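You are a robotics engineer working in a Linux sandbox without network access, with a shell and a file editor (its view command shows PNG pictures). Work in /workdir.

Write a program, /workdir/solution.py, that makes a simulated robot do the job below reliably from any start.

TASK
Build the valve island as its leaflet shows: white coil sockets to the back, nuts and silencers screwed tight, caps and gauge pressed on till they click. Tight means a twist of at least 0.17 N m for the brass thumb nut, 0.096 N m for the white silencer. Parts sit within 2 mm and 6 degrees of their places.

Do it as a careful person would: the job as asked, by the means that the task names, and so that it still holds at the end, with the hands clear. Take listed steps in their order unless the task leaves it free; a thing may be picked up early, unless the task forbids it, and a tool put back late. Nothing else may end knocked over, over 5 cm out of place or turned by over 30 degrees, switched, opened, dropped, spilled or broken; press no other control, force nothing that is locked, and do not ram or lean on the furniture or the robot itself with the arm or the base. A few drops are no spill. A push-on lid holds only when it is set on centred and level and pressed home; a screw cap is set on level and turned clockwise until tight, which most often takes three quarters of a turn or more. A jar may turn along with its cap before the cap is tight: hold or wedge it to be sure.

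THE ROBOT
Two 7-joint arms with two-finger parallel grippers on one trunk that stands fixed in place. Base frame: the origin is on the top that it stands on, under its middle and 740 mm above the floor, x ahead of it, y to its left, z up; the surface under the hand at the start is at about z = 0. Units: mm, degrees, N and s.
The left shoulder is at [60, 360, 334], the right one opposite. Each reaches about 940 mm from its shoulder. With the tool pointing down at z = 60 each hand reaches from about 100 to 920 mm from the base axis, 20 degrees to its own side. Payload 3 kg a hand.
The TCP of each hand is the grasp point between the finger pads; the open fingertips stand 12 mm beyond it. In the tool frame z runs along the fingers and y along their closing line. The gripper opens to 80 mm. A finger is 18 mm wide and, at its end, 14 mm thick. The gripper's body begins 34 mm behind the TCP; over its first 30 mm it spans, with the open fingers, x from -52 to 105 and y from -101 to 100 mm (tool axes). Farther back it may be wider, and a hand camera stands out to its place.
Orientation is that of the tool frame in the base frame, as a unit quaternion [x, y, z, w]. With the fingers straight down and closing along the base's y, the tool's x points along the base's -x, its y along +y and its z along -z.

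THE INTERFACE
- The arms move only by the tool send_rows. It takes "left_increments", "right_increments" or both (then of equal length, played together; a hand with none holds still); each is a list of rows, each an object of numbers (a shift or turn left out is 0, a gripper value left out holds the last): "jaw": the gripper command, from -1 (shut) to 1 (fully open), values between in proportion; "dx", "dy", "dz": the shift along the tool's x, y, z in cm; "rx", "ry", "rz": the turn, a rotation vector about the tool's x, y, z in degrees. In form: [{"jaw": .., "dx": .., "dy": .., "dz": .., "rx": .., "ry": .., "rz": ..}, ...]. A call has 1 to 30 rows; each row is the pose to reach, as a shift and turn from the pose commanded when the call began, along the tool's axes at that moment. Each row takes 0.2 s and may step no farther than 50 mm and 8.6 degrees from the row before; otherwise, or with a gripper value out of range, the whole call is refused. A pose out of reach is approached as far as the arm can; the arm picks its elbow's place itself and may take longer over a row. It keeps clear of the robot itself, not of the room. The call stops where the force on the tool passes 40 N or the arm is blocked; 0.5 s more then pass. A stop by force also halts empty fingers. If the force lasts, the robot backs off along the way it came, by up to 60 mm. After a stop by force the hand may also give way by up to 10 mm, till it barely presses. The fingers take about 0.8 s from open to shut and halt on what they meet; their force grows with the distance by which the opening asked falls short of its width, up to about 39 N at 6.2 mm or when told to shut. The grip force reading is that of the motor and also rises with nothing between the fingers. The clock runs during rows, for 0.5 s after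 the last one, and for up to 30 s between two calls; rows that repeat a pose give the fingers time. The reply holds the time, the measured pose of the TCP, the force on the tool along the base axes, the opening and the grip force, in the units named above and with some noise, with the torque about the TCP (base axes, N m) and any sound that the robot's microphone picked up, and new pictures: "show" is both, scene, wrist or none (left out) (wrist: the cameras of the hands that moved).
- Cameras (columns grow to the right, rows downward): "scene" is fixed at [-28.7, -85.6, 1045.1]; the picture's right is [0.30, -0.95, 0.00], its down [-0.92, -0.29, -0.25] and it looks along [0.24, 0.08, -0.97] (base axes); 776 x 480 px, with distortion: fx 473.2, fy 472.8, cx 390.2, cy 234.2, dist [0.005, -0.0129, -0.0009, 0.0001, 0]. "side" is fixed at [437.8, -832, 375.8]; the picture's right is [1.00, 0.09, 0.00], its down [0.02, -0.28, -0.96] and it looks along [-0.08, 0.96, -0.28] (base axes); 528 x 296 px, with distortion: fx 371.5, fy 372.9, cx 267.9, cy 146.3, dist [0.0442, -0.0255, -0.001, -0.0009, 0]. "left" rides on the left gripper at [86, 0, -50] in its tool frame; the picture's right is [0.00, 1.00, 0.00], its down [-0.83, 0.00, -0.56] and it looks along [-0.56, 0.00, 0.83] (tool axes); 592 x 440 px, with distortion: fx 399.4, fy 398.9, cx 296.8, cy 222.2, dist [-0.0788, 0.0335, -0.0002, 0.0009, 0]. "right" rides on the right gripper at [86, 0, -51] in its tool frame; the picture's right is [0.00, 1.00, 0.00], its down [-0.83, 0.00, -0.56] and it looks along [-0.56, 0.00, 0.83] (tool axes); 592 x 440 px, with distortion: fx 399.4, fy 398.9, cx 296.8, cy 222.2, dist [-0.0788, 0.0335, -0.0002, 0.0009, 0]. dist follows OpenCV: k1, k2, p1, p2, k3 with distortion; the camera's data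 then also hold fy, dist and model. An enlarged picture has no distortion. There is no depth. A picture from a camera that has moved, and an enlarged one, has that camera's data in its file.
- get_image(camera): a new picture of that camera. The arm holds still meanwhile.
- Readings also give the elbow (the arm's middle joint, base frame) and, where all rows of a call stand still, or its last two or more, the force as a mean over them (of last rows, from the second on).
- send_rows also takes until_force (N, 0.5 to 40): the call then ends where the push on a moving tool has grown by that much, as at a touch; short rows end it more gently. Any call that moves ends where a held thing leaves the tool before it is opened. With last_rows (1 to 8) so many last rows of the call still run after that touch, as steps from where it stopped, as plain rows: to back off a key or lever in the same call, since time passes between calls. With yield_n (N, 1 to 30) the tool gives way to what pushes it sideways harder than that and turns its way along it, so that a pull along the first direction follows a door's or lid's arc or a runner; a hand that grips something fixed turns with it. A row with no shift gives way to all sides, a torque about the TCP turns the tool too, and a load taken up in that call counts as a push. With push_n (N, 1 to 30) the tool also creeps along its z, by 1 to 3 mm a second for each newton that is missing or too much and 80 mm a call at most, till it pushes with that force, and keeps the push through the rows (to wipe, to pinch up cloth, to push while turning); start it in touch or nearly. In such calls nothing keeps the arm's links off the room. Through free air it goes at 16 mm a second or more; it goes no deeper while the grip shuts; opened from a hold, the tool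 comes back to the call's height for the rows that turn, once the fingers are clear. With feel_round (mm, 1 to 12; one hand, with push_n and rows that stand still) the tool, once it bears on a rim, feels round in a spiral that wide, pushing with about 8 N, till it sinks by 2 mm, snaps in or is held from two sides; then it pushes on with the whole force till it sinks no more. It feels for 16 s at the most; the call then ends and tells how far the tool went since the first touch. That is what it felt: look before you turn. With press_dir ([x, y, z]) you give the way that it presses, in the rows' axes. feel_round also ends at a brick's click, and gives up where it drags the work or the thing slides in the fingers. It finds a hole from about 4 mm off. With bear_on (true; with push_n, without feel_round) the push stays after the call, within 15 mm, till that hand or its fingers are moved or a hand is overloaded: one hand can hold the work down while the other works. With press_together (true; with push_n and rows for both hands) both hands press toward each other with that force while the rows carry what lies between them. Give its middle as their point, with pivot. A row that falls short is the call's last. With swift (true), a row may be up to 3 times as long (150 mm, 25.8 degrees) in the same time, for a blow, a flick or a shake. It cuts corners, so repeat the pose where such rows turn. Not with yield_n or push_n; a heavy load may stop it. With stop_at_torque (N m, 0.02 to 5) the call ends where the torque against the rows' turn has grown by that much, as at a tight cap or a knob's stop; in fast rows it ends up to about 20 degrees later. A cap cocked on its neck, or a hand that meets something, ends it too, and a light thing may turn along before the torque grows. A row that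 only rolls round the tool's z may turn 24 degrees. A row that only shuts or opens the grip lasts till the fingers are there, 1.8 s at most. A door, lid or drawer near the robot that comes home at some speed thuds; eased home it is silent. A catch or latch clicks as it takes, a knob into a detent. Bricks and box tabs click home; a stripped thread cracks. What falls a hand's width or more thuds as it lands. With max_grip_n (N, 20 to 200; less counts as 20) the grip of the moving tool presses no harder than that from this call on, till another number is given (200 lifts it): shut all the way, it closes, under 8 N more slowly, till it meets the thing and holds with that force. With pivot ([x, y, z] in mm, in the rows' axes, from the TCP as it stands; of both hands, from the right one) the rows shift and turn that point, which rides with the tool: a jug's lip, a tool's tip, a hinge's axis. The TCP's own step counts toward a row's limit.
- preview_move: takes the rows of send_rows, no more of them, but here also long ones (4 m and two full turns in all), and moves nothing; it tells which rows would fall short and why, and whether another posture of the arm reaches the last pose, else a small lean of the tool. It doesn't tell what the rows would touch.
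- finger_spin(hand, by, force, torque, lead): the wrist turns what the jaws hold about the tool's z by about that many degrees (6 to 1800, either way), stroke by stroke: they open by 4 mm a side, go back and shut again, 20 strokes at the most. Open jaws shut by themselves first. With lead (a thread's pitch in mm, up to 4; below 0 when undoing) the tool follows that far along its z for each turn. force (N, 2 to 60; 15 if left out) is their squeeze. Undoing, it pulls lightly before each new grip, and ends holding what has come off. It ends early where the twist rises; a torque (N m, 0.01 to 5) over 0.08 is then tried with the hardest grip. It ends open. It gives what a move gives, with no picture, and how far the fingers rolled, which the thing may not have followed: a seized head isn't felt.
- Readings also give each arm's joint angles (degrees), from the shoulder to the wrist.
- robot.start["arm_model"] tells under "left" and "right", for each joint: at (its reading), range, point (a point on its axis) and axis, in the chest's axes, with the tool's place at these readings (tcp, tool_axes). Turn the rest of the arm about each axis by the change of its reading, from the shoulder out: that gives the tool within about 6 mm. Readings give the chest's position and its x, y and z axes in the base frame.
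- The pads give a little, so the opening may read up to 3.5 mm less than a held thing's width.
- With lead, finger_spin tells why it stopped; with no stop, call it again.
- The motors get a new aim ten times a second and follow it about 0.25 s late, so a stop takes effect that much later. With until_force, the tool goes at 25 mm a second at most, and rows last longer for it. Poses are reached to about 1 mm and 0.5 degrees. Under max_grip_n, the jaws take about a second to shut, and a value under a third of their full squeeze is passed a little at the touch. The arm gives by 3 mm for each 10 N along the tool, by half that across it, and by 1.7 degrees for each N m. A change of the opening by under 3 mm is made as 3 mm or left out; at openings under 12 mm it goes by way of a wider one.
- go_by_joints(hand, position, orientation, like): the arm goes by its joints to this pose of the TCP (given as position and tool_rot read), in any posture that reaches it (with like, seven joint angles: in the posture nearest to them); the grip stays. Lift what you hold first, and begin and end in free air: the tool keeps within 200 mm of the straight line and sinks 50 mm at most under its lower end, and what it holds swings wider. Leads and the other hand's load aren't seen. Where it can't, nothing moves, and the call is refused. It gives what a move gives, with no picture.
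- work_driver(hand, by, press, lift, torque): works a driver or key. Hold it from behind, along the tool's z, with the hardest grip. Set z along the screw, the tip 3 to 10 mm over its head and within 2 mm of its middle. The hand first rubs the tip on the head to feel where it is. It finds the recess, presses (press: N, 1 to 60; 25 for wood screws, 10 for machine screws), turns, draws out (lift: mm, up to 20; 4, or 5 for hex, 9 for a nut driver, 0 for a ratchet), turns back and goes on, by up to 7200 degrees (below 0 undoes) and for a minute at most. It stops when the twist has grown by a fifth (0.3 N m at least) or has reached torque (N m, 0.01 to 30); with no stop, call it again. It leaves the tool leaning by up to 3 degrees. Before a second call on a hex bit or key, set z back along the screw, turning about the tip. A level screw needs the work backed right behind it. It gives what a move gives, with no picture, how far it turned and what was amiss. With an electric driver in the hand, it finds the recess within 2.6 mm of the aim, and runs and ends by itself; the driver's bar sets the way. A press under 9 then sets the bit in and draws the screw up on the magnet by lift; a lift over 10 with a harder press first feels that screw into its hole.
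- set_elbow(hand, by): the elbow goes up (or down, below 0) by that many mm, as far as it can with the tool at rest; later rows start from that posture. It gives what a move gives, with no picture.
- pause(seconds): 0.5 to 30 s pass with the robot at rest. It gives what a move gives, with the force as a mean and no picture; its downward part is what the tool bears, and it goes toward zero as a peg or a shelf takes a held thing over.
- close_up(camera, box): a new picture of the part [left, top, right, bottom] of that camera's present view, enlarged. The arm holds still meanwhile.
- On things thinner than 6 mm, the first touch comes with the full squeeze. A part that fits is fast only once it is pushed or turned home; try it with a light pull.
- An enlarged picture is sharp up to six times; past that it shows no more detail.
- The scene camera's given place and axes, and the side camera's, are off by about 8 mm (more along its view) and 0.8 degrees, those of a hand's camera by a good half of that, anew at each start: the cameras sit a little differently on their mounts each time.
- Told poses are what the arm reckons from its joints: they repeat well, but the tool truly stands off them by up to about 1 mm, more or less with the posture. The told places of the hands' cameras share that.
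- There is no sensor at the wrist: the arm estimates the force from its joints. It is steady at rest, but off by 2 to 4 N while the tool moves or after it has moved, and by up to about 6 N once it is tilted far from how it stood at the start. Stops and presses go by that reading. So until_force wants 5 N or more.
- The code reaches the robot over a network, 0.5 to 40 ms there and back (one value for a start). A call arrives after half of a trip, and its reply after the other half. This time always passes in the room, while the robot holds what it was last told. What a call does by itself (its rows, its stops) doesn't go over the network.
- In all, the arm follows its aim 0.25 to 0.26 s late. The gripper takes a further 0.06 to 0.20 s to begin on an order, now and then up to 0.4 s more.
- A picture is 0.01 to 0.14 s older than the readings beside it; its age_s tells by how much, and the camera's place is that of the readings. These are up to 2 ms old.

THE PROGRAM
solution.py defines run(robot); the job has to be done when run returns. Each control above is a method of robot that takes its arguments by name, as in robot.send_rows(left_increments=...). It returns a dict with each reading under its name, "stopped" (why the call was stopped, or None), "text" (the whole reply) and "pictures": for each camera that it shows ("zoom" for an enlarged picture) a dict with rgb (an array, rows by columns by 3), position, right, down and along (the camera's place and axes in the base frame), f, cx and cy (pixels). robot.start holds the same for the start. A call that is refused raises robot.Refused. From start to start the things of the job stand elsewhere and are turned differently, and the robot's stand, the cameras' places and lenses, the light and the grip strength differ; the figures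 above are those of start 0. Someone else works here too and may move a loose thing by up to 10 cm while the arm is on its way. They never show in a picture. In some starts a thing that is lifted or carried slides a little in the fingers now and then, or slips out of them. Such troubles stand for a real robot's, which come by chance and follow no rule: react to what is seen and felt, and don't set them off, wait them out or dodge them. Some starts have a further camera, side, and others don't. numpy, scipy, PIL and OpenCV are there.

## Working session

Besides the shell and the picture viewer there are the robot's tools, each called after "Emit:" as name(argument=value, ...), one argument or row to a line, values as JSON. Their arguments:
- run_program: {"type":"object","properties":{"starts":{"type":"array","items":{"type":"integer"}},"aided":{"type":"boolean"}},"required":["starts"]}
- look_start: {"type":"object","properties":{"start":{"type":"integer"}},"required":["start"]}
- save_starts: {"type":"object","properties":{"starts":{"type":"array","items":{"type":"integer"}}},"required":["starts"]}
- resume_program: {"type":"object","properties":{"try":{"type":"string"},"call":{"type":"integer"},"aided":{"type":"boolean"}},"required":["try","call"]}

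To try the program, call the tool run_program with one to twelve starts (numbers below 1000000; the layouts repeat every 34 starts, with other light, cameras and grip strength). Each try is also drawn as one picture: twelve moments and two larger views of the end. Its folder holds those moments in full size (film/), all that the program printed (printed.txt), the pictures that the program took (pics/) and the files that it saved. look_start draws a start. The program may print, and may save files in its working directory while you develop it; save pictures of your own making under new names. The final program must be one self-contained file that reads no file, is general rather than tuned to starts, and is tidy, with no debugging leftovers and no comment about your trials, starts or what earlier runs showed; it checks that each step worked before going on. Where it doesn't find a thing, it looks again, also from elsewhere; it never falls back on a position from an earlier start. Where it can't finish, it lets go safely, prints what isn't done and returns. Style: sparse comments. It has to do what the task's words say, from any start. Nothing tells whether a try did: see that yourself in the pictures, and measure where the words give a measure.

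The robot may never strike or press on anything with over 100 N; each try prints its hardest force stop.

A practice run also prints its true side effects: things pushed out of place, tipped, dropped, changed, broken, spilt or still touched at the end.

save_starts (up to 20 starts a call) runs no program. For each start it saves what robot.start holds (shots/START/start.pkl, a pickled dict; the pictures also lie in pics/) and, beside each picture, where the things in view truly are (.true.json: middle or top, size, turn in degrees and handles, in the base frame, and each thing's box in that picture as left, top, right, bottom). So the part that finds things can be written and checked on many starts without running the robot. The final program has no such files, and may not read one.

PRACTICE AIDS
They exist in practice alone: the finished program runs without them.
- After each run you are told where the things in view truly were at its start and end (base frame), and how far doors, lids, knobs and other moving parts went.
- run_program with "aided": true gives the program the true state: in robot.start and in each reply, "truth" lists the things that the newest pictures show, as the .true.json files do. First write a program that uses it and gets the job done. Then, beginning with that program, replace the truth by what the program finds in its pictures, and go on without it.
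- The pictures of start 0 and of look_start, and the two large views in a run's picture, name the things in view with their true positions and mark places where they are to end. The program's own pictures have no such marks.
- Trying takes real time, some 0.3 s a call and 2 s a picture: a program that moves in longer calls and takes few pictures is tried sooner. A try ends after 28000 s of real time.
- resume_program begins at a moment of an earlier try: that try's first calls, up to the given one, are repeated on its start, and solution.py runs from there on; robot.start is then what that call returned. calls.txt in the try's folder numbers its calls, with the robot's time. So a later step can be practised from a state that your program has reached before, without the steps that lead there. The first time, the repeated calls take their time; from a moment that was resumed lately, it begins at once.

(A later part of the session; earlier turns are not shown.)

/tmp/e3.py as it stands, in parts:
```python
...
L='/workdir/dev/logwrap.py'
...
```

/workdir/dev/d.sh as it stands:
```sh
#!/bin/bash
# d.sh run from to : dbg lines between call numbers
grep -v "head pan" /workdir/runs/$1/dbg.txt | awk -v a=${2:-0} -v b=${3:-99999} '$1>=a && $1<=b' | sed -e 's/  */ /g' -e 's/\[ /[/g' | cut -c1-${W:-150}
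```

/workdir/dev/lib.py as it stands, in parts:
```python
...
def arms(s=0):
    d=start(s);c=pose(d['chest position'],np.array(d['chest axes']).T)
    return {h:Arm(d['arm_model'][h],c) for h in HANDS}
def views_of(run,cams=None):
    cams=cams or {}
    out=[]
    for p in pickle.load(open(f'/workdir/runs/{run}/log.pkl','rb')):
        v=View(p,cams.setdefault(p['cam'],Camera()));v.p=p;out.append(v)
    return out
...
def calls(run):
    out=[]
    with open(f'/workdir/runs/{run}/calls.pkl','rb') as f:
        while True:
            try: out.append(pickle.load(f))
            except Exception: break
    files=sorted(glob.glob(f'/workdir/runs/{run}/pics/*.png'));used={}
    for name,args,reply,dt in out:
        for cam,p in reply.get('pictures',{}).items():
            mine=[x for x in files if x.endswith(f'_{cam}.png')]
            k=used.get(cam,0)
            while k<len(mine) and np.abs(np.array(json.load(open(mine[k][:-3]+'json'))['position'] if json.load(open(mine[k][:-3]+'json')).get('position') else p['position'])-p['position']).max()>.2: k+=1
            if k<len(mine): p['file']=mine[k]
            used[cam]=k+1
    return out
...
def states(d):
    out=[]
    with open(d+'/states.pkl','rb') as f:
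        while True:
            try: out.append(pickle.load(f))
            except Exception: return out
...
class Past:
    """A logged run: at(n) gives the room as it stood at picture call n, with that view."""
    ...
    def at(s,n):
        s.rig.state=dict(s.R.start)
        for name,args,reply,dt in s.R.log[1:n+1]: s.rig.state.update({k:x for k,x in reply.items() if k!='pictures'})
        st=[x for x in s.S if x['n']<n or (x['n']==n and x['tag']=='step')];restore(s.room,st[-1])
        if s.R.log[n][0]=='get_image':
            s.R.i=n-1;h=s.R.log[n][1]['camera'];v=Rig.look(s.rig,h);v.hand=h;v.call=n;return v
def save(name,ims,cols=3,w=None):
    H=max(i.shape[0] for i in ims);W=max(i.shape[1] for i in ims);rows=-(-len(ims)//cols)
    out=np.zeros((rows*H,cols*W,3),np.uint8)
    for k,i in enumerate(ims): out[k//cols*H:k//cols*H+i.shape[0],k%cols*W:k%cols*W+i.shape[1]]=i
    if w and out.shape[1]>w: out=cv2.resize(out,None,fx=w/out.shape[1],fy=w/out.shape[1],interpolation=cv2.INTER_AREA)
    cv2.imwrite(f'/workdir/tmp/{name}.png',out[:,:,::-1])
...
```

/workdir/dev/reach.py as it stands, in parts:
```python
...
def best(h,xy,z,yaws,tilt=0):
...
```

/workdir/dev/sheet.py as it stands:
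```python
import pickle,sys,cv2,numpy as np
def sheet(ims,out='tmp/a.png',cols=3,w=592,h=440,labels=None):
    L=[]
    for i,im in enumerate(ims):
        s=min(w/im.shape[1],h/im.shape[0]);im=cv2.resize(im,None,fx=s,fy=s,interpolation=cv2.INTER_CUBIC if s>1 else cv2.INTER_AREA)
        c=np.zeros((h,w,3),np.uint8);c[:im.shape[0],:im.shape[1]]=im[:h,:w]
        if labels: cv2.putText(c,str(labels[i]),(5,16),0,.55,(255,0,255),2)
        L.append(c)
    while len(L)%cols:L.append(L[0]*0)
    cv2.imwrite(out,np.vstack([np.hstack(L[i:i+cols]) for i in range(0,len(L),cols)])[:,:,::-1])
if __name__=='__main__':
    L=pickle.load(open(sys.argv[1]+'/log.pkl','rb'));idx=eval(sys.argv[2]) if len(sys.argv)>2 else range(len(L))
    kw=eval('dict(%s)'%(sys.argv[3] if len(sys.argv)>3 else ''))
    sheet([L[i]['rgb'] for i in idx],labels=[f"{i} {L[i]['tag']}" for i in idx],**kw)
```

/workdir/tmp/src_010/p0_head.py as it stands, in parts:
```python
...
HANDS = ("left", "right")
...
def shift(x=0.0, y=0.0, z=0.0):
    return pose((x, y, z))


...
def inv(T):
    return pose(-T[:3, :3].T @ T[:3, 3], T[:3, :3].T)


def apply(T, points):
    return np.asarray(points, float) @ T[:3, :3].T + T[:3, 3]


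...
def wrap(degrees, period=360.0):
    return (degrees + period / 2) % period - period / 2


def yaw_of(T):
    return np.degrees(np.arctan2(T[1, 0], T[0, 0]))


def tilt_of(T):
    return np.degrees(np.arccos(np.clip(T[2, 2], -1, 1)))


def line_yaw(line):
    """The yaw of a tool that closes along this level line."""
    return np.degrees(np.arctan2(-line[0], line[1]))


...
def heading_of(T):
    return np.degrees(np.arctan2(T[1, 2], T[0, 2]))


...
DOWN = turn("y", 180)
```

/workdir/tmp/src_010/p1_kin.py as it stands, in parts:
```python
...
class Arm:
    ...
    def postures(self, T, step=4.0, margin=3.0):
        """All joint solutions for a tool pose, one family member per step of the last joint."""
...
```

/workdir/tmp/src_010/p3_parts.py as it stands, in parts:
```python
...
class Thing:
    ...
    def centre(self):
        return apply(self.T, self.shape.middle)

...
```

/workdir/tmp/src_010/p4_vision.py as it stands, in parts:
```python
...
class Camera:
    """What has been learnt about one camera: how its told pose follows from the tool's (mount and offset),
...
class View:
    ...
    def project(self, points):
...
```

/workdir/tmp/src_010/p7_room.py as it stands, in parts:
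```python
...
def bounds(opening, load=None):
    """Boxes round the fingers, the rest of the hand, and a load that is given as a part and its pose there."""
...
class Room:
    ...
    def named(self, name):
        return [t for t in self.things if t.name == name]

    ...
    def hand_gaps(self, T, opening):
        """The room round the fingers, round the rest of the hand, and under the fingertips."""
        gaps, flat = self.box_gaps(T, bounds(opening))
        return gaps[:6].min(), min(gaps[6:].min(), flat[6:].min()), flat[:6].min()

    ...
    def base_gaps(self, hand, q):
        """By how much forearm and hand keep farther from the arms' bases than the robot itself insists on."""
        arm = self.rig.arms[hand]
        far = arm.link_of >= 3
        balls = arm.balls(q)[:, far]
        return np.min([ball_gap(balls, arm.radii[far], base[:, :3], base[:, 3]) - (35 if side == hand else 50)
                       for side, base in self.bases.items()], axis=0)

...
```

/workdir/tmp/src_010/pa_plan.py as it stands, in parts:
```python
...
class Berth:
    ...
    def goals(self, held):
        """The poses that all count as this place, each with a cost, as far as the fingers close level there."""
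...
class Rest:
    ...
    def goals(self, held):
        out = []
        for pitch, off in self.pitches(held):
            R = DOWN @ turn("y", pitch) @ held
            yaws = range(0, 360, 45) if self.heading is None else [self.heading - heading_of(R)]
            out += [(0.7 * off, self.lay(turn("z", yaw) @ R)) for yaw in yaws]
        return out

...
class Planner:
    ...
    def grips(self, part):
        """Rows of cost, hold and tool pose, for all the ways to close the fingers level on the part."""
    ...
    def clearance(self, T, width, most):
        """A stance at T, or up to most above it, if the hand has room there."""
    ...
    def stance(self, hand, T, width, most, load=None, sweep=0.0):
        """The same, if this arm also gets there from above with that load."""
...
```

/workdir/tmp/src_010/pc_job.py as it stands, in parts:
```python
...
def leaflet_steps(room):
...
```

```bash
cd /workdir/dev; rm -f ../tmp/a.png; cat > fin.py <<'E'
"""Last hand pictures and end crop of tries."""
from lib import *
ims=[]
for run in sys.argv[1:]:
    d=f'/workdir/runs/{run}';f=sorted(glob.glob(d+'/film/*.png'))[-1];im=cv2.imread(f)[:,:,::-1]
    C=calls(run);S=states(d);v=View(C[0][2]['pictures']['scene']|{'rgb':np.zeros((480,776,3),np.uint8)},Camera())
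    k=im.shape[1]/776;c=v.project(apply(S[-1]['island'],(0,0,30)))*k;r=int(90*k)
    x,y=int(c[0]),int(c[1]);crop=cv2.resize(im[max(y-r*6//10,0):y+r*6//10,max(x-r,0):x+r],(520,312),interpolation=cv2.INTER_CUBIC).copy()
    cv2.putText(crop,run,(3,16),0,.55,(255,255,0),1);ims.append(crop)
save('a',ims,3,1600)
E
python3 fin.py 010_start{35,36,40,34,51,61,37,41,43}; python3 -c "
import cv2,glob;print(cv2.imread(sorted(glob.glob('/workdir/runs/010_start35/film/*'))[-1]).shape)"
```

```text
(400, 640, 3)
```

View /workdir/tmp/a.png

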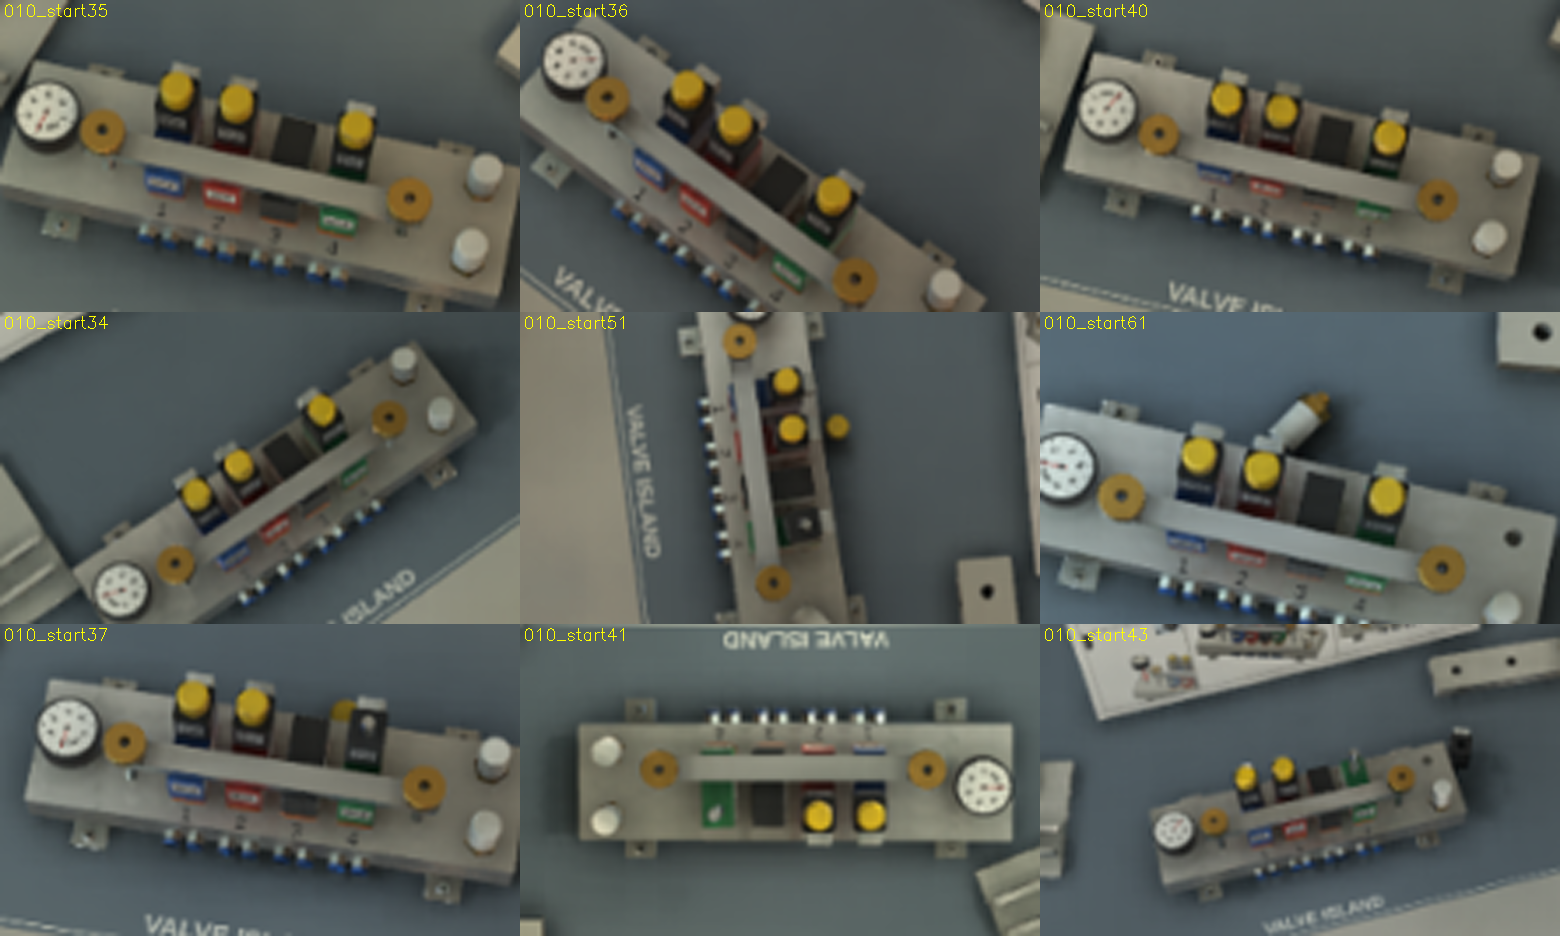

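```bash
cd /workdir/dev; cat > t52.py <<'E'
"""Why can't a part be taken: run call name"""
from lib import *
from collections import Counter
def why(run,name,which=-1,near=None):
    P=Past(run);L=[l.split() for l in open(f'/workdir/runs/{run}/dbg.txt') if ' STEP '+name in l];n=int(L[which][0]);P.at(n);room=P.room;room.allows=lambda h,T:True
    for part in [t for t in room.named(name) if not t.fitted]:
        pl=Planner(room);C=Counter();ok=[];best=[]
        for base,hold,T in pl.grips(part):
            st=pl.clearance(T,hold[2],5.)
            if st is None:
                g=room.hand_gaps(shift(z=3)@T,hold[2]+5);C['fingers' if g[0]<.9 else 'body' if g[1]<3.9 else 'floor']+=1;best.append((min(g[0],g[1]-3),np.round(g,1),round(line_yaw(T[:3,1])),round(tilt_of(T@DOWN))));continue
            for h in HANDS:
                a=room.rig.arms[h];q=a.postures(st.T,6.)
                if not len(q): C[h+' noIK']+=1;continue
                q2,c=room.postures(h,st.T)
                if not len(q2): C[h+' gap']+=1;continue
                s=pl.stance(h,T,hold[2],5.)
                if not s: C[h+' wayup']+=1;continue
                ok.append((round(base+s.cost,1),h,round(line_yaw(T[:3,1])),round(tilt_of(T@DOWN)),hold[2],round(room.base_gaps(h,s.q)[0])))
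        print(run,n,name,part.centre.round(),'isl',apply(inv(room.island),part.centre).round(),round(tilt_of(part.T)),dict(C),len(ok),sorted(ok)[:4],[b[1:] for b in sorted(best,key=lambda b:-b[0])[:2]] if not ok else '')
    return P
if __name__=='__main__':
  for run,name,w in (('38','bar',-1),('51','cap',-1),('51','silencer',-1),('61','silencer',-1),('37','cap',-1),('41','coil',-1),('43','coil',-1)):
    why('010_start'+run,name,w)
E
timeout 500 python3 -u t52.py
```

```text
010_start38 436 bar [335. 693.  18.] isl [-264.   42.  -10.] 0 {'right noIK': 54, 'body': 50, 'left wayup': 4} 50 [(np.float64(1.2), 'left', -83, 0, 16, 174), (np.float64(1.2), 'left', 97, 0, 16, 174), (np.float64(2.9), 'left', 97, 10, 16, 188), (np.float64(3.0), 'left', -83, 10, 16, 190)] 
010_start51 684 cap [346. 159.   7.] isl [-29.  53. -21.] 0 {'fingers': 298, 'body': 14} 0 [] [(array([-4.7, -2.8, -0.1]), 30, 50), (array([-3.1, -3.5, -0.1]), -30, 50)]
010_start51 744 silencer [215. -58.   9.] isl [188. -78. -19.] 90 {'body': 57, 'right wayup': 7, 'left wayup': 4, 'left gap': 4, 'right gap': 4, 'right noIK': 2} 21 [(np.float64(7.5), 'left', 59, 0, 40, 108), (np.float64(8.2), 'left', 149, 10, 18, 114), (np.float64(8.6), 'left', -31, 10, 18, 114), (np.float64(8.9), 'left', 59, 10, 40, 120)] 
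010_start61 924 silencer [362.  33.   9.] isl [ -3.  69. -19.] 90 {'fingers': 78} 0 [] [(array([-1.4, -1.3, -0. ]), -31, 50), (array([-1.9, -1.9,  1.6]), -31, 50)]
010_start37 815 cap [344.  -4.   7.] isl [ 34.  51. -21.] 0 {'fingers': 300, 'body': 12} 0 [] [(array([-1.4,  2.7, -0.1]), 15, 50), (array([ 1.9,  1.2, -0.1]), 0, 50)]
010_start41 567 coil [ 175. -279.   14.] isl [ 209. -118.  -14.] 0 {'left gap': 30, 'right gap': 23, 'right wayup': 1, 'right noIK': 7, 'body': 19, 'left noIK': 1} 4 [(np.float64(37.6), 'left', -154, 10, 22, -32), (np.float64(38.9), 'right', 26, 40, 22, -22), (np.float64(44.7), 'left', 26, 40, 22, -37), (np.float64(47.3), 'right', -154, 0, 22, -30)] 
010_start43 660 coil [ 329. -237.   14.] isl [168.  37. -14.] 0 {'fingers': 52} 0 [] [(array([-1.7,  3.7,  9. ]), -112, 50), (array([-1.8,  4. ,  9.1]), -112, 40)]
```

```bash
cd /workdir; cat src/p1_kin.py src/p3_parts.py; cat src/p0_head.py | sed -n 1,89p
```

```text
# ---------------------------------------------------------------- arm model

def axis_rotations(axis, degrees):
    a = np.radians(degrees)[..., None, None]
    K = np.cross(np.eye(3), axis)
    return np.eye(3) + np.sin(a) * K + (1 - np.cos(a)) * (K @ K)


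def angle_about(axis, u, v):
    """The turn about axis that takes u towards v."""
    along = (u @ axis) * (v @ axis)
    return np.degrees(np.arctan2(np.cross(u, v) @ axis, (u * v).sum(-1) - along))


def two_turns(a, b, u, v, branch):
    """Turns about a and b (at right angles) with Ra Rb u = v."""
    ca, cb = v @ a, u @ b
    rest = (u * u).sum(-1) - ca ** 2 - cb ** 2
    side = branch * np.sqrt(np.maximum(rest, 0))
    mid = ca[:, None] * a + cb[:, None] * b + side[:, None] * np.cross(a, b)
    return angle_about(a, mid, v), angle_about(b, u, mid), rest > 0


def ball_row(a, b, radius, count):
    return [[*p, radius] for p in np.linspace(a, b, count)]


# Balls round the hand, in tool axes: body, camera, bracket, back plate, fingers.
HAND_BALLS = np.array(ball_row((0, -72, -68), (0, 72, -68), 36, 7)
                      + [[88, 0, -52, 22], [58, 0, -82, 14], [-36, 0, -68, 24]]
                      + ball_row((0, -30, -12), (0, 30, -12), 22, 3), float)
# The camera mast with its bracket, in the base frame.
MAST_BALLS = np.array([[0, 0, 20, 52], [0, 0, 75, 40]] + ball_row((-95, 0, 118), (38, 0, 118), 32, 5)
                      + ball_row((0, 0, 160), (0, 0, 900), 26, 22) + [[-60, 0, 900, 130]], float)


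class Arm:
    """Kinematics of one arm, and balls that enclose its links."""

    def __init__(self, model, chest):
        self.limits, self.errors = np.array(model["range"], float), np.zeros(10)
        self.axes = unit(np.array(model["axis"], float) @ chest[:3, :3].T)
        self.points = apply(chest, model["point"])
        self.tool = chest @ pose(model["tcp"], Rotation.from_matrix(np.array(model["tool_axes"]).T).as_matrix())
        # Restate the model with every joint at zero.
        links = self.links(-np.array(model["at"], float)[None])[0]
        self.axes = np.array([T[:3, :3] @ a for T, a in zip(links, self.axes)])
        self.points = np.array([apply(T, p) for T, p in zip(links, self.points)])
        self.tool = links[6] @ self.tool
        p, a = self.points, self.axes
        self.shoulder, self.wrist = p[1], p[5]
        fore = p[5] - unit(a[4]) * ((p[5] - p[3]) @ a[4])
        along = unit(p[5] - fore)
        on_tool = lambda *xyz: apply(self.tool, xyz)
        balls = [
            ball_row(p[1] - 190 * UP, p[1], 62, 4) + ball_row(p[1] - 65 * a[1], p[1] + 65 * a[1], 62, 2),
            ball_row(p[1] + 60 * UP, p[2] - 60 * UP, 60, 4),
            ball_row(p[3] - 50 * a[3], p[3] + 50 * a[3], 60, 3) + [[*p[2], 55]],
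            ball_row(fore + 40 * along, fore + 170 * along, 58, 3),
            ball_row(fore + 220 * along - 40 * a[5], p[5] - 75 * a[5], 42, 4) + [[*p[5], 52]],
            ball_row(on_tool(0, 0, -245), on_tool(0, 0, -195), 48, 2),
            ball_row(on_tool(0, 0, -165), on_tool(0, 0, -125), 46, 2) + [[*on_tool(0, -66, -128), 30],
                                                                        [*on_tool(0, 66, -128), 30]]
            + [[*on_tool(*b[:3]), b[3]] for b in HAND_BALLS]]
        self.link_of = np.array([i for i, row in enumerate(balls) for _ in row])
        balls = np.array([b for row in balls for b in row])
        self.centres, self.radii = balls[:, :3], balls[:, 3]
        foot = p[1] * (1, 1, 0)
        self.foot = np.array(ball_row(foot + (0, 0, 20), foot + (0, 0, 100), 72, 3)
                             + ball_row(foot + (-50, 0, 40), foot + (-95, 0, 30), 85, 2))

    def links(self, q):
        out, T = np.empty((len(q), 7, 4, 4)), np.eye(4)
        for i in range(7):
            step = np.tile(np.eye(4), (len(q), 1, 1))
            step[:, :3, :3] = axis_rotations(self.axes[i], q[:, i])
            step[:, :3, 3] = self.points[i] - step[:, :3, :3] @ self.points[i]
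            out[:, i] = T = T @ step
        return out

    def tools(self, q):
        return self.links(np.atleast_2d(q))[:, 6] @ self.tool

    def bias(self, q):
        """What takes a told pose to the true one, given the errors learnt for the joints and the arm's place."""
        told, true = self.tools([q, q + self.errors[:7]])
        return shift(*self.errors[7:]) @ true @ inv(told)

    def balls(self, q):
        T = self.links(np.atleast_2d(q))[:, self.link_of]
        return np.einsum("nbij,bj->nbi", T[..., :3, :3], self.centres) + T[..., :3, 3]

    def postures(self, T, step=4.0, margin=3.0):
        """All joint solutions for a tool pose, one family member per step of the last joint."""
        a, p = self.axes, self.points
        q7 = np.arange(self.limits[6, 0] + margin, self.limits[6, 1] - margin, step)
        R7 = axis_rotations(a[6], q7)
        whole = T @ inv(self.tool)
        seen = np.einsum("nij,j->ni", R7, apply(inv(whole), self.shoulder) - p[6]) + p[6] - self.wrist
        upper, lower = self.shoulder - p[3], self.wrist - p[3]
        lu, ll = np.linalg.norm(upper), np.linalg.norm(lower)
        cos = (lu ** 2 + ll ** 2 - (seen ** 2).sum(1)) / (2 * lu * ll)
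        q4 = (angle_about(a[3], lower, upper) - np.degrees(np.arccos(np.clip(cos, -1, 1)))) % 360
        R4 = axis_rotations(a[3], q4)
        wanted = np.einsum("nji,j->ni", R4, upper) - lower
        found = []
        for wrist_branch in (1, -1):
            q5, q6, ok = two_turns(a[4], a[5], seen, wanted, wrist_branch)
            rest = R4 @ axis_rotations(a[4], q5) @ axis_rotations(a[5], q6) @ R7
            R123 = whole[:3, :3] @ rest.transpose(0, 2, 1)
            for shoulder_branch in (1, -1):
                q1, q2, _ = two_turns(a[0], a[1], np.tile(a[2], (len(q7), 1)), R123 @ a[2], shoulder_branch)
                R3 = (axis_rotations(a[0], q1) @ axis_rotations(a[1], q2)).transpose(0, 2, 1) @ R123
                q3 = angle_about(a[2], a[1], R3 @ a[1])
                found.append(np.c_[q1, q2, q3, q4, q5, q6, q7][ok & (abs(cos) < 1)])
        q = np.vstack(found)
        return q[self.slack(q) > margin]

    def slack(self, q):
        return np.minimum(q - self.limits[:, 0], self.limits[:, 1] - q).min(-1)

    def own_gap(self, q, balls=None):
        """Least distance of the moving links to the arm's own foot and first links, and to the mast."""
        balls = self.balls(q) if balls is None else balls
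        far, near = self.link_of >= 4, self.link_of <= 1
        gap = ball_gap(balls[:, far], self.radii[far], balls[:, near], self.radii[near])
        gap = np.minimum(gap, ball_gap(balls[:, far], self.radii[far], self.foot[:, :3], self.foot[:, 3]))
        hand, fore = np.arange(len(far)) >= len(far) - len(HAND_BALLS), (self.link_of == 3) | (self.link_of == 4)
        gap = np.minimum(gap, ball_gap(balls[:, hand], self.radii[hand], balls[:, fore], self.radii[fore]) + 10)
        out = self.link_of >= 2
        return np.minimum(gap, ball_gap(balls[:, out], self.radii[out], MAST_BALLS[:, :3], MAST_BALLS[:, 3]))


def ball_gap(a, ra, b, rb):
    square = (a * a).sum(-1)[..., :, None] + (b * b).sum(-1)[..., None, :] - 2 * a @ np.swapaxes(b, -1, -2)
    return (np.sqrt(np.maximum(square, 0)) - ra[:, None] - rb).min((-1, -2))


# ---------------------------------------------------------------- the kit

TONES = [None, "hole", "black", "white", "orange", "red", "green", "blue", "brass", "yellow"]

# The island's frame has x to the right, y to the back and its origin on the manifold's top.
STATIONS = (-51.0, -17.0, 17.0, 51.0)
STUDS = ((-88.0, -15.0), (88.0, -15.0))
EXHAUSTS = ((128.0, -23.0), (128.0, 23.0))
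GAUGE_PORT = (-128.0, 0.0)
PORTS = [(u, v) for u in STATIONS for v in (-9.0, 0.0, 9.0)]
DECK, RAILS, STEM_BACK = 28.0, 14.0, 13.0
IN_HOLDER = {"silencer": shift(), "gauge": shift(z=-10)}


def through(diameter, height, at=(0, 0)):
    return [hole(diameter, height, at), hole(diameter, 0, at, -1)]


def valve(colour):
    return Shape([prism(oblong(22, 52), 0, 32, colour), rod(9, 32, 69, at=(0, STEM_BACK), tip=1.5)])


SHAPES = {
    "manifold": Shape([prism(oblong(300, 80, 1.5), -DECK, 0)]
                      + [rod(4, 0, 12, at=(u, v), tip=1.2) for u in STATIONS for v in (-19, 19)]
                      + [rod(6, 0, 55.5, at=p, tip=1) for p in STUDS],
                      [hole(6, 0, p) for p in PORTS] + [hole(10.4, 0, p) for p in EXHAUSTS]
                      + [hole(8.4, 0, GAUGE_PORT)], 4.0),
    "holder": Shape([prism(oblong(171, 40, 1.5), 0, 15)], [hole(9.6, 15, (x, 0)) for x in (-60.3, 0, 60.3)], 4.0),
    "fittings": Shape([prism(oblong(120, 12), -22, -6, at=(0, -46))]
                      + [prism(oblong(20, 116), -DECK, -21, at=(u, 0)) for u in (-110, 110)], (), 3.0),
    "rack": Shape([prism(oblong(208, 126), 0, 5, at=(0, 27)), prism(oblong(186, 30), 5, 13)], (), 4.0),
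    "leaflet": Shape([Solid([(oblong(420, 195) + (0, 97.5), 0), (oblong(420, 4) + (0, 150.5), 257)])], (), 8.0),
    "finger": Shape([prism(oblong(18, 16), -8, 11, at=(0, 7)),
                     Solid([(oblong(18, 16) + (0, 7), -8), (oblong(22, 29) + (0, 14), -34)])]),
    "seal": Shape([prism(oblong(22, 52, 2), 0, 5, "orange")],
                  [h for v in (-19, -9, 0, 9, 19) for h in through(4.8 if abs(v) > 9 else 5.7, 5, (0, v))]),
    "blue valve": valve("blue"),
    "red valve": valve("red"),
    "green valve": valve("green"),
    "block": Shape([prism(oblong(22, 52), 0, 32, "black")], [hole(4.8, 0, (0, v), -1) for v in (-19, 19)]),
    "bar": Shape([prism(oblong(198, 16, 2), 0, 8)], through(7, 8, (-88, 0)) + through(7, 8, (88, 0)), 3.0),
    "nut": Shape([rod(14, 0, 5, "brass"), rod(24.5, 5, 15, "brass")], through(6.2, 15)),
    "coil": Shape([prism(oblong(22, 24, 2), 0, 28, "black"), prism(oblong(16, 9, 1), 7, 23, "white", (0, 16.5))],
                  through(9.6, 28)),
    "cap": Shape([rod(18, 0, 14, "yellow", tip=1.5)], [hole(9, 0, facing=-1)]),
    "silencer": Shape([rod(10, -8, 0, "brass", foot=1.5), prism(ring(20.8, 6), 0, 7, "brass"),
                       rod(18, 7, 32, "white", tip=1.5)]),
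    "gauge": Shape([rod(8, 0, 10.5, "brass", foot=1), rod(13.8, 10.5, 17, "brass"),
                    rod(40, 17, 36, "black", foot=1, tip=1), rod(35.5, 36, 36.4, "white")], faint="black"),
}

FLIP = turn("y", 180)
SIDES = [turn("y", 90), turn("y", -90)]
ENDS = [turn("x", 90), turn("x", -90)]
ROUND = 1


class Kind:
    """What the parts of one name have in common: how many there are, the tones and patch sizes that give
    them away, the turn about their axis after which they are the same, and the ways they can have fallen."""

    def __init__(self, count, patches, period, fallen):
        self.count, self.patches, self.period, self.fallen = count, patches, period, fallen


KINDS = {
    "seal": Kind(4, {"orange": 26}, 180, []),
    "bar": Kind(1, {}, 180, []),
    "holder": Kind(1, {}, 180, []),
    "blue valve": Kind(1, {"blue": 30}, 360, SIDES + ENDS),
    "red valve": Kind(1, {"red": 30}, 360, SIDES + ENDS),
    "green valve": Kind(1, {"green": 30}, 360, SIDES + ENDS),
    "cap": Kind(3, {"yellow": 18}, ROUND, [FLIP, turn("y", 90)]),
    "nut": Kind(2, {"brass": 24}, ROUND, [FLIP, turn("y", 90)]),
    "silencer": Kind(2, {"brass": 10, "white": 18}, ROUND, [turn("y", 90) @ turn("z", 30), FLIP]),
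    "gauge": Kind(1, {"white": 34, "black": 30}, ROUND, [FLIP, turn("y", 90), turn("y", 47)]),
    "coil": Kind(3, {"black": 20}, 360, [FLIP] + SIDES + ENDS),
    "block": Kind(1, {"black": 28}, 180, [FLIP, SIDES[0], ENDS[0]]),
}


class Thing:
    def __init__(self, name, T, score=1.0, shape=None):
        self.name, self.T, self.score = name, T, score
        self.shape = shape or SHAPES[name]
        self.fitted = self.steady = self.attached = False
        self.doubts = 0

    @property
    def centre(self):
        return apply(self.T, self.shape.middle)

    @property
    def loose(self):
        return self.name in KINDS and not (self.fitted or self.attached)


def posed(things):
    return [(t.shape, t.T) for t in things]


def resting(shape, T, level):
    """T, raised or lowered until the shape just touches that level."""
    return shift(z=level - apply(T, shape.corners)[:, 2].min()) @ T
"""Builds the valve island: seals, valves, bar, nuts, coils, caps, silencers, gauge."""
import copy
import itertools

import cv2
import numpy as np
from scipy.optimize import least_squares
from scipy.spatial import ConvexHull, cKDTree
from scipy.spatial.transform import Rotation

cv2.setNumThreads(1)
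HANDS = ("left", "right")
UP = np.array([0.0, 0.0, 1.0])


class Trouble(Exception):
    """A step did not work; the caller may try another way."""


# ---------------------------------------------------------------- poses

def pose(xyz=(0, 0, 0), rot=None):
    T = np.eye(4)
    T[:3, 3] = xyz
    if rot is not None:
        T[:3, :3] = rot
    return T


def shift(x=0.0, y=0.0, z=0.0):
    return pose((x, y, z))


def turn(axis, degrees):
    return pose(rot=Rotation.from_euler(axis, degrees, degrees=True).as_matrix())


def twist(v):
    """Pose from a shift (mm) and a rotation vector (degrees)."""
    return pose(v[:3], Rotation.from_rotvec(np.radians(v[3:6])).as_matrix())


def untwist(T):
    return np.r_[T[:3, 3], np.degrees(Rotation.from_matrix(T[:3, :3]).as_rotvec())]


def inv(T):
    return pose(-T[:3, :3].T @ T[:3, 3], T[:3, :3].T)


def apply(T, points):
    return np.asarray(points, float) @ T[:3, :3].T + T[:3, 3]


def unit(v):
    return v / np.sqrt((v * v).sum(-1, keepdims=True) + 1e-18)


def wrap(degrees, period=360.0):
    return (degrees + period / 2) % period - period / 2


def yaw_of(T):
    return np.degrees(np.arctan2(T[1, 0], T[0, 0]))


def tilt_of(T):
    return np.degrees(np.arccos(np.clip(T[2, 2], -1, 1)))


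def line_yaw(line):
    """The yaw of a tool that closes along this level line."""
    return np.degrees(np.arctan2(-line[0], line[1]))


def alike(A, B, mm, degrees):
    change = untwist(inv(A) @ B)
    return np.linalg.norm(change[:3]) < mm and np.linalg.norm(change[3:]) < degrees


def heading_of(T):
    return np.degrees(np.arctan2(T[1, 2], T[0, 2]))


def other(hand):
    return "left" if hand == "right" else "right"


DOWN = turn("y", 180)
```

```bash
cd /workdir/dev; cat > t53.py <<'E'
from lib import *
def culprits(room,T,op):
    B=bounds(op);out=[]
    for t in room.things:
        p=apply(inv(T)@t.T,t.shape.cloud)
        g=[(np.linalg.norm(o.clip(0),axis=1)+o.max(1).clip(None,0)).min() for b in B for o in [np.maximum(b[::2]-p,p-b[1::2])]]
        if min(g[:6])<.9 or min(g[6:])<3.9: out.append((t.name,int(np.argmin(g)),round(min(g),1)))
    return out
if __name__=='__main__':
  for run,n,name in (('51',684,'cap'),('37',815,'cap'),('61',924,'silencer'),('43',660,'coil')):
    P=Past('010_start'+run);P.at(n);room=P.room;pl=Planner(room)
    part=[t for t in room.named(name) if not t.fitted][0];print(run,name,'yaw',round(yaw_of(inv(room.island)@part.T)),round(heading_of(inv(room.island)@part.T)),[(apply(inv(room.island),s.corners).min(0).round(),apply(inv(room.island),s.corners).max(0).round()) for t in room.named('strangers') for s in t.shape.solids if np.linalg.norm(s.corners.mean(0)-part.centre)<90])
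    k=0
    for base,hold,T in pl.grips(part):
        if (name!='cap' or abs(wrap(line_yaw(T[:3,1]),180))<1) and T[0,2]<=.01 and round(tilt_of(T@DOWN)) in (0,20,40) and k<7:
            k+=1;print('  ',round(line_yaw(T[:3,1])),round(tilt_of(T@DOWN)),hold[2],culprits(room,shift(z=2)@T,hold[2]+5))
E
timeout 500 python3 -u t53.py; cat ../src/p2_shapes.py | sed -n 60,123p
```

```text
51 cap yaw 101 -58 []
   0 0 18 [('blue valve', 9, np.float64(-5.9)), ('red valve', 9, np.float64(-11.5)), ('bar', 9, np.float64(-8.5)), ('coil', 7, np.float64(-12.6)), ('coil', 7, np.float64(-12.6)), ('coil', 7, np.float64(-12.6)), ('cap', 7, np.float64(-0.6)), ('cap', 11, np.float64(-5.1))]
   -180 0 18 [('blue valve', 8, np.float64(-7.4)), ('red valve', 8, np.float64(-13.8)), ('coil', 8, np.float64(-13.9)), ('coil', 8, np.float64(-14.4)), ('coil', 7, np.float64(-12.6)), ('cap', 8, np.float64(-11.7)), ('cap', 8, np.float64(-12.5))]
   0 20 18 [('blue valve', 9, np.float64(0.6)), ('red valve', 9, np.float64(-4.2)), ('bar', 9, np.float64(-1.0)), ('coil', 9, np.float64(-5.9)), ('coil', 9, np.float64(-9.7)), ('cap', 9, np.float64(-3.3)), ('cap', 9, np.float64(-7.4))]
   -180 20 18 [('coil', 8, np.float64(-8.1)), ('coil', 8, np.float64(-8.8))]
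   0 40 18 [('blue valve', 9, np.float64(0.6)), ('red valve', 9, np.float64(-7.9)), ('coil', 9, np.float64(-5.9)), ('coil', 9, np.float64(-7.3)), ('cap', 9, np.float64(-3.9)), ('cap', 9, np.float64(-9.8))]
   -180 40 18 []
37 cap yaw 100 -120 []
   0 0 18 [('block', 9, np.float64(-9.3)), ('blue valve', 7, np.float64(1.7)), ('red valve', 7, np.float64(1.7)), ('green valve', 9, np.float64(-9.3)), ('bar', 9, np.float64(-6.3)), ('coil', 7, np.float64(-14.5)), ('coil', 7, np.float64(-14.5)), ('coil', 7, np.float64(-14.4)), ('cap', 7, np.float64(-2.7)), ('cap', 7, np.float64(-2.7))]
   -180 0 18 [('block', 8, np.float64(-2.5)), ('blue valve', 7, np.float64(1.7)), ('red valve', 7, np.float64(1.7)), ('green valve', 8, np.float64(-12.9)), ('coil', 7, np.float64(-14.5)), ('coil', 7, np.float64(-14.5)), ('coil', 7, np.float64(-14.4)), ('cap', 7, np.float64(-2.7)), ('cap', 7, np.float64(-2.7))]
   0 20 18 [('block', 9, np.float64(3.5)), ('green valve', 9, np.float64(-2.5)), ('bar', 9, np.float64(-1.8)), ('coil', 9, np.float64(-7.6))]
   -180 20 18 [('green valve', 8, np.float64(2.9)), ('coil', 8, np.float64(-10.3))]
   0 40 18 [('manifold', 0, np.float64(0.2)), ('green valve', 9, np.float64(-4.9)), ('coil', 9, np.float64(-6.9))]
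   -180 40 18 [('manifold', 3, np.float64(0.2))]
61 silencer yaw -31 -121 []
   -31 0 18 [('manifold', 4, np.float64(-4.1)), ('block', 6, np.float64(-11.5)), ('blue valve', 9, np.float64(-13.3)), ('red valve', 9, np.float64(2.3)), ('green valve', 7, np.float64(-22.6)), ('bar', 9, np.float64(-11.7)), ('nut', 10, np.float64(0.9)), ('coil', 11, np.float64(-7.7)), ('coil', 7, np.float64(-10.5)), ('coil', 7, np.float64(-20.0)), ('cap', 11, np.float64(-5.3)), ('cap', 11, np.float64(0.4)), ('cap', 7, np.float64(-22.9))]
   149 0 18 [('manifold', 1, np.float64(-4.1)), ('block', 6, np.float64(-11.5)), ('blue valve', 8, np.float64(-3.0)), ('red valve', 8, np.float64(-10.9)), ('green valve', 7, np.float64(-22.6)), ('bar', 6, np.float64(-4.2)), ('coil', 8, np.float64(-9.8)), ('coil', 8, np.float64(-14.5)), ('coil', 7, np.float64(-20.0)), ('cap', 8, np.float64(-0.2)), ('cap', 8, np.float64(-12.0)), ('cap', 7, np.float64(-22.9))]
   -31 0 18 [('manifold', 4, np.float64(-4.5)), ('block', 6, np.float64(-11.2)), ('blue valve', 9, np.float64(-13.8)), ('red valve', 6, np.float64(-0.8)), ('green valve', 7, np.float64(-22.1)), ('bar', 9, np.float64(-13.6)), ('nut', 10, np.float64(-0.5)), ('coil', 11, np.float64(-7.7)), ('coil', 7, np.float64(-12.5)), ('coil', 7, np.float64(-17.5)), ('cap', 11, np.float64(-5.3)), ('cap', 7, np.float64(-1.9)), ('cap', 7, np.float64(-22.7))]
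   149 0 18 [('manifold', 1, np.float64(-4.5)), ('block', 6, np.float64(-11.2)), ('blue valve', 8, np.float64(-0.5)), ('red valve', 8, np.float64(-12.2)), ('green valve', 7, np.float64(-22.1)), ('bar', 6, np.float64(-6.7)), ('coil', 8, np.float64(-12.1)), ('coil', 8, np.float64(-14.2)), ('coil', 7, np.float64(-17.5)), ('cap', 8, np.float64(-4.2)), ('cap', 8, np.float64(-14.4)), ('cap', 7, np.float64(-22.7))]
   -31 20 18 [('manifold', 4, np.float64(-0.6)), ('block', 6, np.float64(0.4)), ('blue valve', 9, np.float64(-9.6)), ('red valve', 9, np.float64(-3.5)), ('green valve', 6, np.float64(-11.4)), ('bar', 9, np.float64(0.6)), ('coil', 9, np.float64(-13.9)), ('coil', 9, np.float64(-6.9)), ('coil', 7, np.float64(-15.1)), ('cap', 9, np.float64(-13.3)), ('cap', 9, np.float64(-6.6)), ('cap', 7, np.float64(-5.1))]
   149 20 18 [('manifold', 1, np.float64(-0.6)), ('block', 6, np.float64(0.4)), ('green valve', 6, np.float64(-11.4)), ('coil', 8, np.float64(-7.4)), ('coil', 7, np.float64(-15.1)), ('cap', 7, np.float64(-5.1))]
   59 0 40 [('manifold', 1, np.float64(-5.0)), ('seal', 1, np.float64(0.8)), ('blue valve', 7, np.float64(-22.5)), ('red valve', 7, np.float64(-19.2)), ('green valve', 9, np.float64(-11.5)), ('bar', 6, np.float64(-10.0)), ('nut', 7, np.float64(2.6)), ('coil', 7, np.float64(-18.0)), ('coil', 7, np.float64(-18.0)), ('coil', 9, np.float64(-11.5)), ('cap', 7, np.float64(-22.8)), ('cap', 7, np.float64(-22.8))]
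43 coil yaw -22 -179 []
   -112 0 33 [('manifold', 3, np.float64(-2.7))]
   68 0 33 [('manifold', 0, np.float64(-2.7))]
   158 0 22 [('manifold', 3, np.float64(-5.7))]
   -22 0 22 [('manifold', 0, np.float64(-5.7))]
   -112 20 33 [('manifold', 7, np.float64(-5.3)), ('bar', 7, np.float64(-3.7)), ('nut', 7, np.float64(-16.0))]
   68 20 33 [('manifold', 7, np.float64(-5.3)), ('bar', 7, np.float64(-3.7)), ('nut', 7, np.float64(-16.0))]
   158 20 22 [('manifold', 3, np.float64(-5.7))]
def hole(diameter, z, at=(0, 0), facing=1):
    """Edge rows of a dark round mark on a level face."""
    rim = np.c_[ring(diameter, 16), np.zeros(16)]
    return [[p + (*at, z), np.cross(UP, p) * np.pi / 8, facing * UP, facing * UP] for p in rim]


class Shape:
    """A thing made of solids and marks, with points along its edges and on its faces; faint is a tone
    whose edges hardly show."""

    def __init__(self, solids, holes=(), spacing=2.0, faint=""):
        self.solids, self.planes = solids, np.vstack([s.planes for s in solids])
        self.firsts = np.cumsum([0] + [len(s.planes) for s in solids[:-1]])
        groups = [(s.edges(spacing), s.colour) for s in solids] + [(h, "hole") for h in holes]
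        edges = np.array([row for rows, _ in groups for row in rows])
        tones = np.array([TONES.index(colour) for rows, colour in groups for _ in rows])
        keep = self.depth(edges[:, 0] + 0.3 * unit(edges[:, 2] + edges[:, 3])) > 0
        self.edges, self.edge_tones = edges[keep], tones[keep]
        self.edge_weights = np.array([0.25 if tone == faint else 1.0 for tone in TONES])[self.edge_tones]
        bend = (self.edges[:, 2] * self.edges[:, 3]).sum(1)
        end = abs(self.edges[:, 2:, 2]).max(1) > 0.99
        self.bevelled = end & (bend >= 0.5) & (bend < 0.8)
        self.sharp = (bend < 0.5) | self.bevelled | (self.edge_tones == TONES.index("hole"))
        skins = [s.skin(1.5 * spacing) for s in solids]
        skin = np.vstack(skins)
        tones = np.concatenate([np.full(len(k), TONES.index(s.colour)) for k, s in zip(skins, solids)])
        keep = self.depth(skin[:, 0] + 0.3 * skin[:, 1]) > 0
        for rows in holes:
            rim = np.array(rows)[:, 0]
            keep &= np.linalg.norm(skin[:, 0] - rim.mean(0), axis=1) > np.linalg.norm(rim[0] - rim.mean(0)) + 0.5
        self.skin, self.skin_tones = skin[keep], tones[keep]
        self.corners = np.vstack([s.corners for s in solids])
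        self.middle = (self.corners.min(0) + self.corners.max(0)) / 2
        self.radius = np.linalg.norm(self.corners - self.middle, axis=1).max()
        points = np.vstack([self.corners, self.edges[:, 0], self.skin[:, 0]])
        self.cloud = points[np.unique(np.floor(points / 3), axis=0, return_index=True)[1]]
        cell = max(self.radius / 4, 14)
        centres = (np.unique(np.floor(points / cell), axis=0) + 0.5) * cell
        self.cover = np.c_[centres, np.full(len(centres), 0.87 * cell)]

    def depth(self, points):
        """About the distance of each point from the shape; below zero inside."""
        return np.maximum.reduceat(points @ self.planes[:, :3].T + self.planes[:, 3], self.firsts, axis=-1).min(-1)

    def hides(self, points, eye):
        """Whether the shape lies between each point and the eye."""
        here = points @ self.planes[:, :3].T + self.planes[:, 3] + 0.15
        there = self.planes[:, :3] @ eye + self.planes[:, 3]
        t = here / (here - there + 1e-12)
        enter = np.maximum.reduceat(np.where(here > there, t, 0), self.firsts, axis=1)
        leave = np.minimum.reduceat(np.where(here < there, t, 1), self.firsts, axis=1)
        return (np.maximum(enter, 0) < np.minimum(leave, 1)).any(1)


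class Balls:
    """Part of the robot, as far as it blocks the view."""

    def __init__(self, centres, radii):
        self.centres, self.radii, self.cover = centres, radii, np.c_[centres, radii]

    def hides(self, points, eye):
        way, off = unit(points - eye), self.centres - eye
        along = way @ off.T
        return ((along > 0) & ((off * off).sum(1) - along ** 2 < self.radii ** 2)).any(1)
```

```bash
cd /workdir/dev; cat > t54.py <<'E'
from lib import *
from t53 import culprits
P=Past('010_start38');P.at(436);room=P.room;room.allows=lambda h,T:True;pl=Planner(room)
b=[s for s in leaflet_steps(room) if s.name=='bar'][0];part=room.named('bar')[0]
print(room.island[:3,3])
for base,hold,T in pl.grips(part):
    if hold[0][0] not in (8,) or abs(tilt_of(T@DOWN))>21: continue
    st=pl.stance('left',T,16,5.)
    if not st: continue
    held=inv(st.T)@part.T
    for c,goal in b.goals(held):
        G=goal@inv(held);cl=pl.clearance(G,16,3)
        print(round(line_yaw(T[:3,1])),round(tilt_of(T@DOWN)),'->',round(line_yaw(G[:3,1])),G[:3,3].round(),'ok' if cl else culprits(room,G,21),[ (len(room.rig.arms[h].postures(G,6.)),len(room.postures(h,G)[0]),bool(pl.stance(h,G,16,3,(part,held)))) for h in HANDS] if cl else '')
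E
timeout 500 python3 -u t54.py; W=200 ./d.sh 010_start38 300 470 | grep -v "drift\|confirm" | head -40
```

```text
[293.03 429.81  28.28]
97 0 -> -90 [278. 422.  78.] ok [(24, 24, False), (0, 0, False)]
97 0 -> 90 [278. 438.  78.] [('red valve', 4, np.float64(-4.6))] 
-83 0 -> 90 [278. 422.  78.] ok [(38, 38, False), (0, 0, False)]
-83 0 -> -90 [278. 438.  78.] [('red valve', 1, np.float64(-4.6))] 
97 10 -> -90 [278. 423.  78.] ok [(18, 18, False), (0, 0, False)]
97 10 -> 90 [278. 436.  78.] [('red valve', 4, np.float64(-2.2))] 
97 10 -> -90 [278. 420.  78.] ok [(30, 30, False), (8, 8, True)]
97 10 -> 90 [278. 439.  78.] [('red valve', 4, np.float64(-6.5))] 
-83 10 -> 90 [278. 420.  78.] ok [(38, 38, False), (13, 8, True)]
-83 10 -> -90 [278. 439.  78.] [('red valve', 1, np.float64(-6.5))] 
-83 10 -> 90 [278. 423.  78.] ok [(24, 24, False), (0, 0, False)]
-83 10 -> -90 [278. 436.  78.] [('red valve', 1, np.float64(-2.2))] 
97 20 -> -90 [278. 425.  81.] [('manifold', 9, np.float64(-2.7)), ('red valve', 2, np.float64(-1.5))] 
97 20 -> 90 [278. 435.  81.] [('manifold', 9, np.float64(-2.8)), ('red valve', 3, np.float64(-1.0))] 
97 20 -> -90 [278. 419.  78.] ok [(28, 28, False), (10, 10, True)]
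97 20 -> 90 [278. 441.  78.] [('blue valve', 6, np.float64(2.5)), ('red valve', 4, np.float64(-6.7))] 
-83 20 -> 90 [278. 419.  78.] [('manifold', 9, np.float64(-0.1)), ('block', 3, np.float64(-1.4)), ('green valve', 6, np.float64(2.6))] 
-83 20 -> -90 [278. 441.  78.] [('manifold', 9, np.float64(0.0)), ('blue valve', 6, np.float64(2.5)), ('red valve', 1, np.float64(-6.7))] 
-83 20 -> 90 [278. 425.  78.] [('block', 3, np.float64(0.1)), ('red valve', 5, np.float64(-2.5))] 
-83 20 -> -90 [278. 435.  78.] [('red valve', 0, np.float64(-1.2))] 
316 in_hand [-3.06 0.1 1.83 0.12 4.14 -1.45] 0.63 op [8.6, 80.0]
319 peck -0.21
322 verify [-0.4 -0.1 0. -0.16 -0.29 -0.53] 0.64
322 STEP green valve t 475.2
331 denied left [233. 489. 50.] 10
344 denied left [233. 489. 50.] 30
348 denied left [232. 489. 50.] 40
349 denied left [232. 489. 50.] 40
351 denied left [305. 378. 83.] 40
352 denied left [233. 490. 50.] 40
353 denied left [232. 489. 50.] 40
355 denied left [305. 378. 83.] 40
357 denied left [232. 489. 50.] 50
365 plan left at [236. 502. 35.] tilt 0 slant 20 20 w 9 23 lift 0.0 0.0 cost 55.73 to manifold 
371 TROUBLE the arm cannot go down there
380 denied left [233. 489. 50.] 10
392 denied left [233. 489. 50.] 30
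396 denied left [232. 489. 50.] 40
397 denied left [232. 489. 50.] 40
399 denied left [305. 378. 83.] 40
400 denied left [233. 490. 50.] 40
401 denied left [232. 489. 50.] 40
403 denied left [305. 378. 83.] 40
405 denied left [232. 489. 50.] 50
413 plan left at [236. 502. 35.] tilt 0 slant 20 20 w 9 23 lift 0.0 0.0 cost 55.9 to manifold 
418 > send_rows {'left hand out of reach, approached as far as the arm can': "row 3 (row 3: the arm would meet the robot's body; short by 9.0 mm and"}
423 TROUBLE go_by_joints was refused: it found no way there; nothing moved
423 declined left [425. 460. 273.] [18. -43. -36. 170. 81. 9. 8.] [86.]
431 in_hand [-1. -0.15 1.66 0.55 -0.65 -1.38] 0.87 op [8.6, 80.0]
433 peck -0.46
436 verify [0.02 -0.19 0. -0.18 0.21 -0.24] 0.81
436 STEP bar t 535.7
436 STEP coil t 535.7
444 plan left at [330. 109. 14.] tilt 0 slant 0 0 w 33 47 lift 0.0 0.0 cost 18.71 to manifold 
460 in_hand [-0.83 0.16 0.57 -0.18 -0.52 0.05] 0.76 op [32.8, 80.0]
462 peck 0.03
465 verify [-0.15 -0.51 0. -0.14 -0.05 -0.45] 0.8
465 STEP coil t 584.1
470 plan right at [303. 166. 14.] tilt 0 slant 20 20 w 33 47 lift 0.0 0.0 cost 13.67 to manifold 
```

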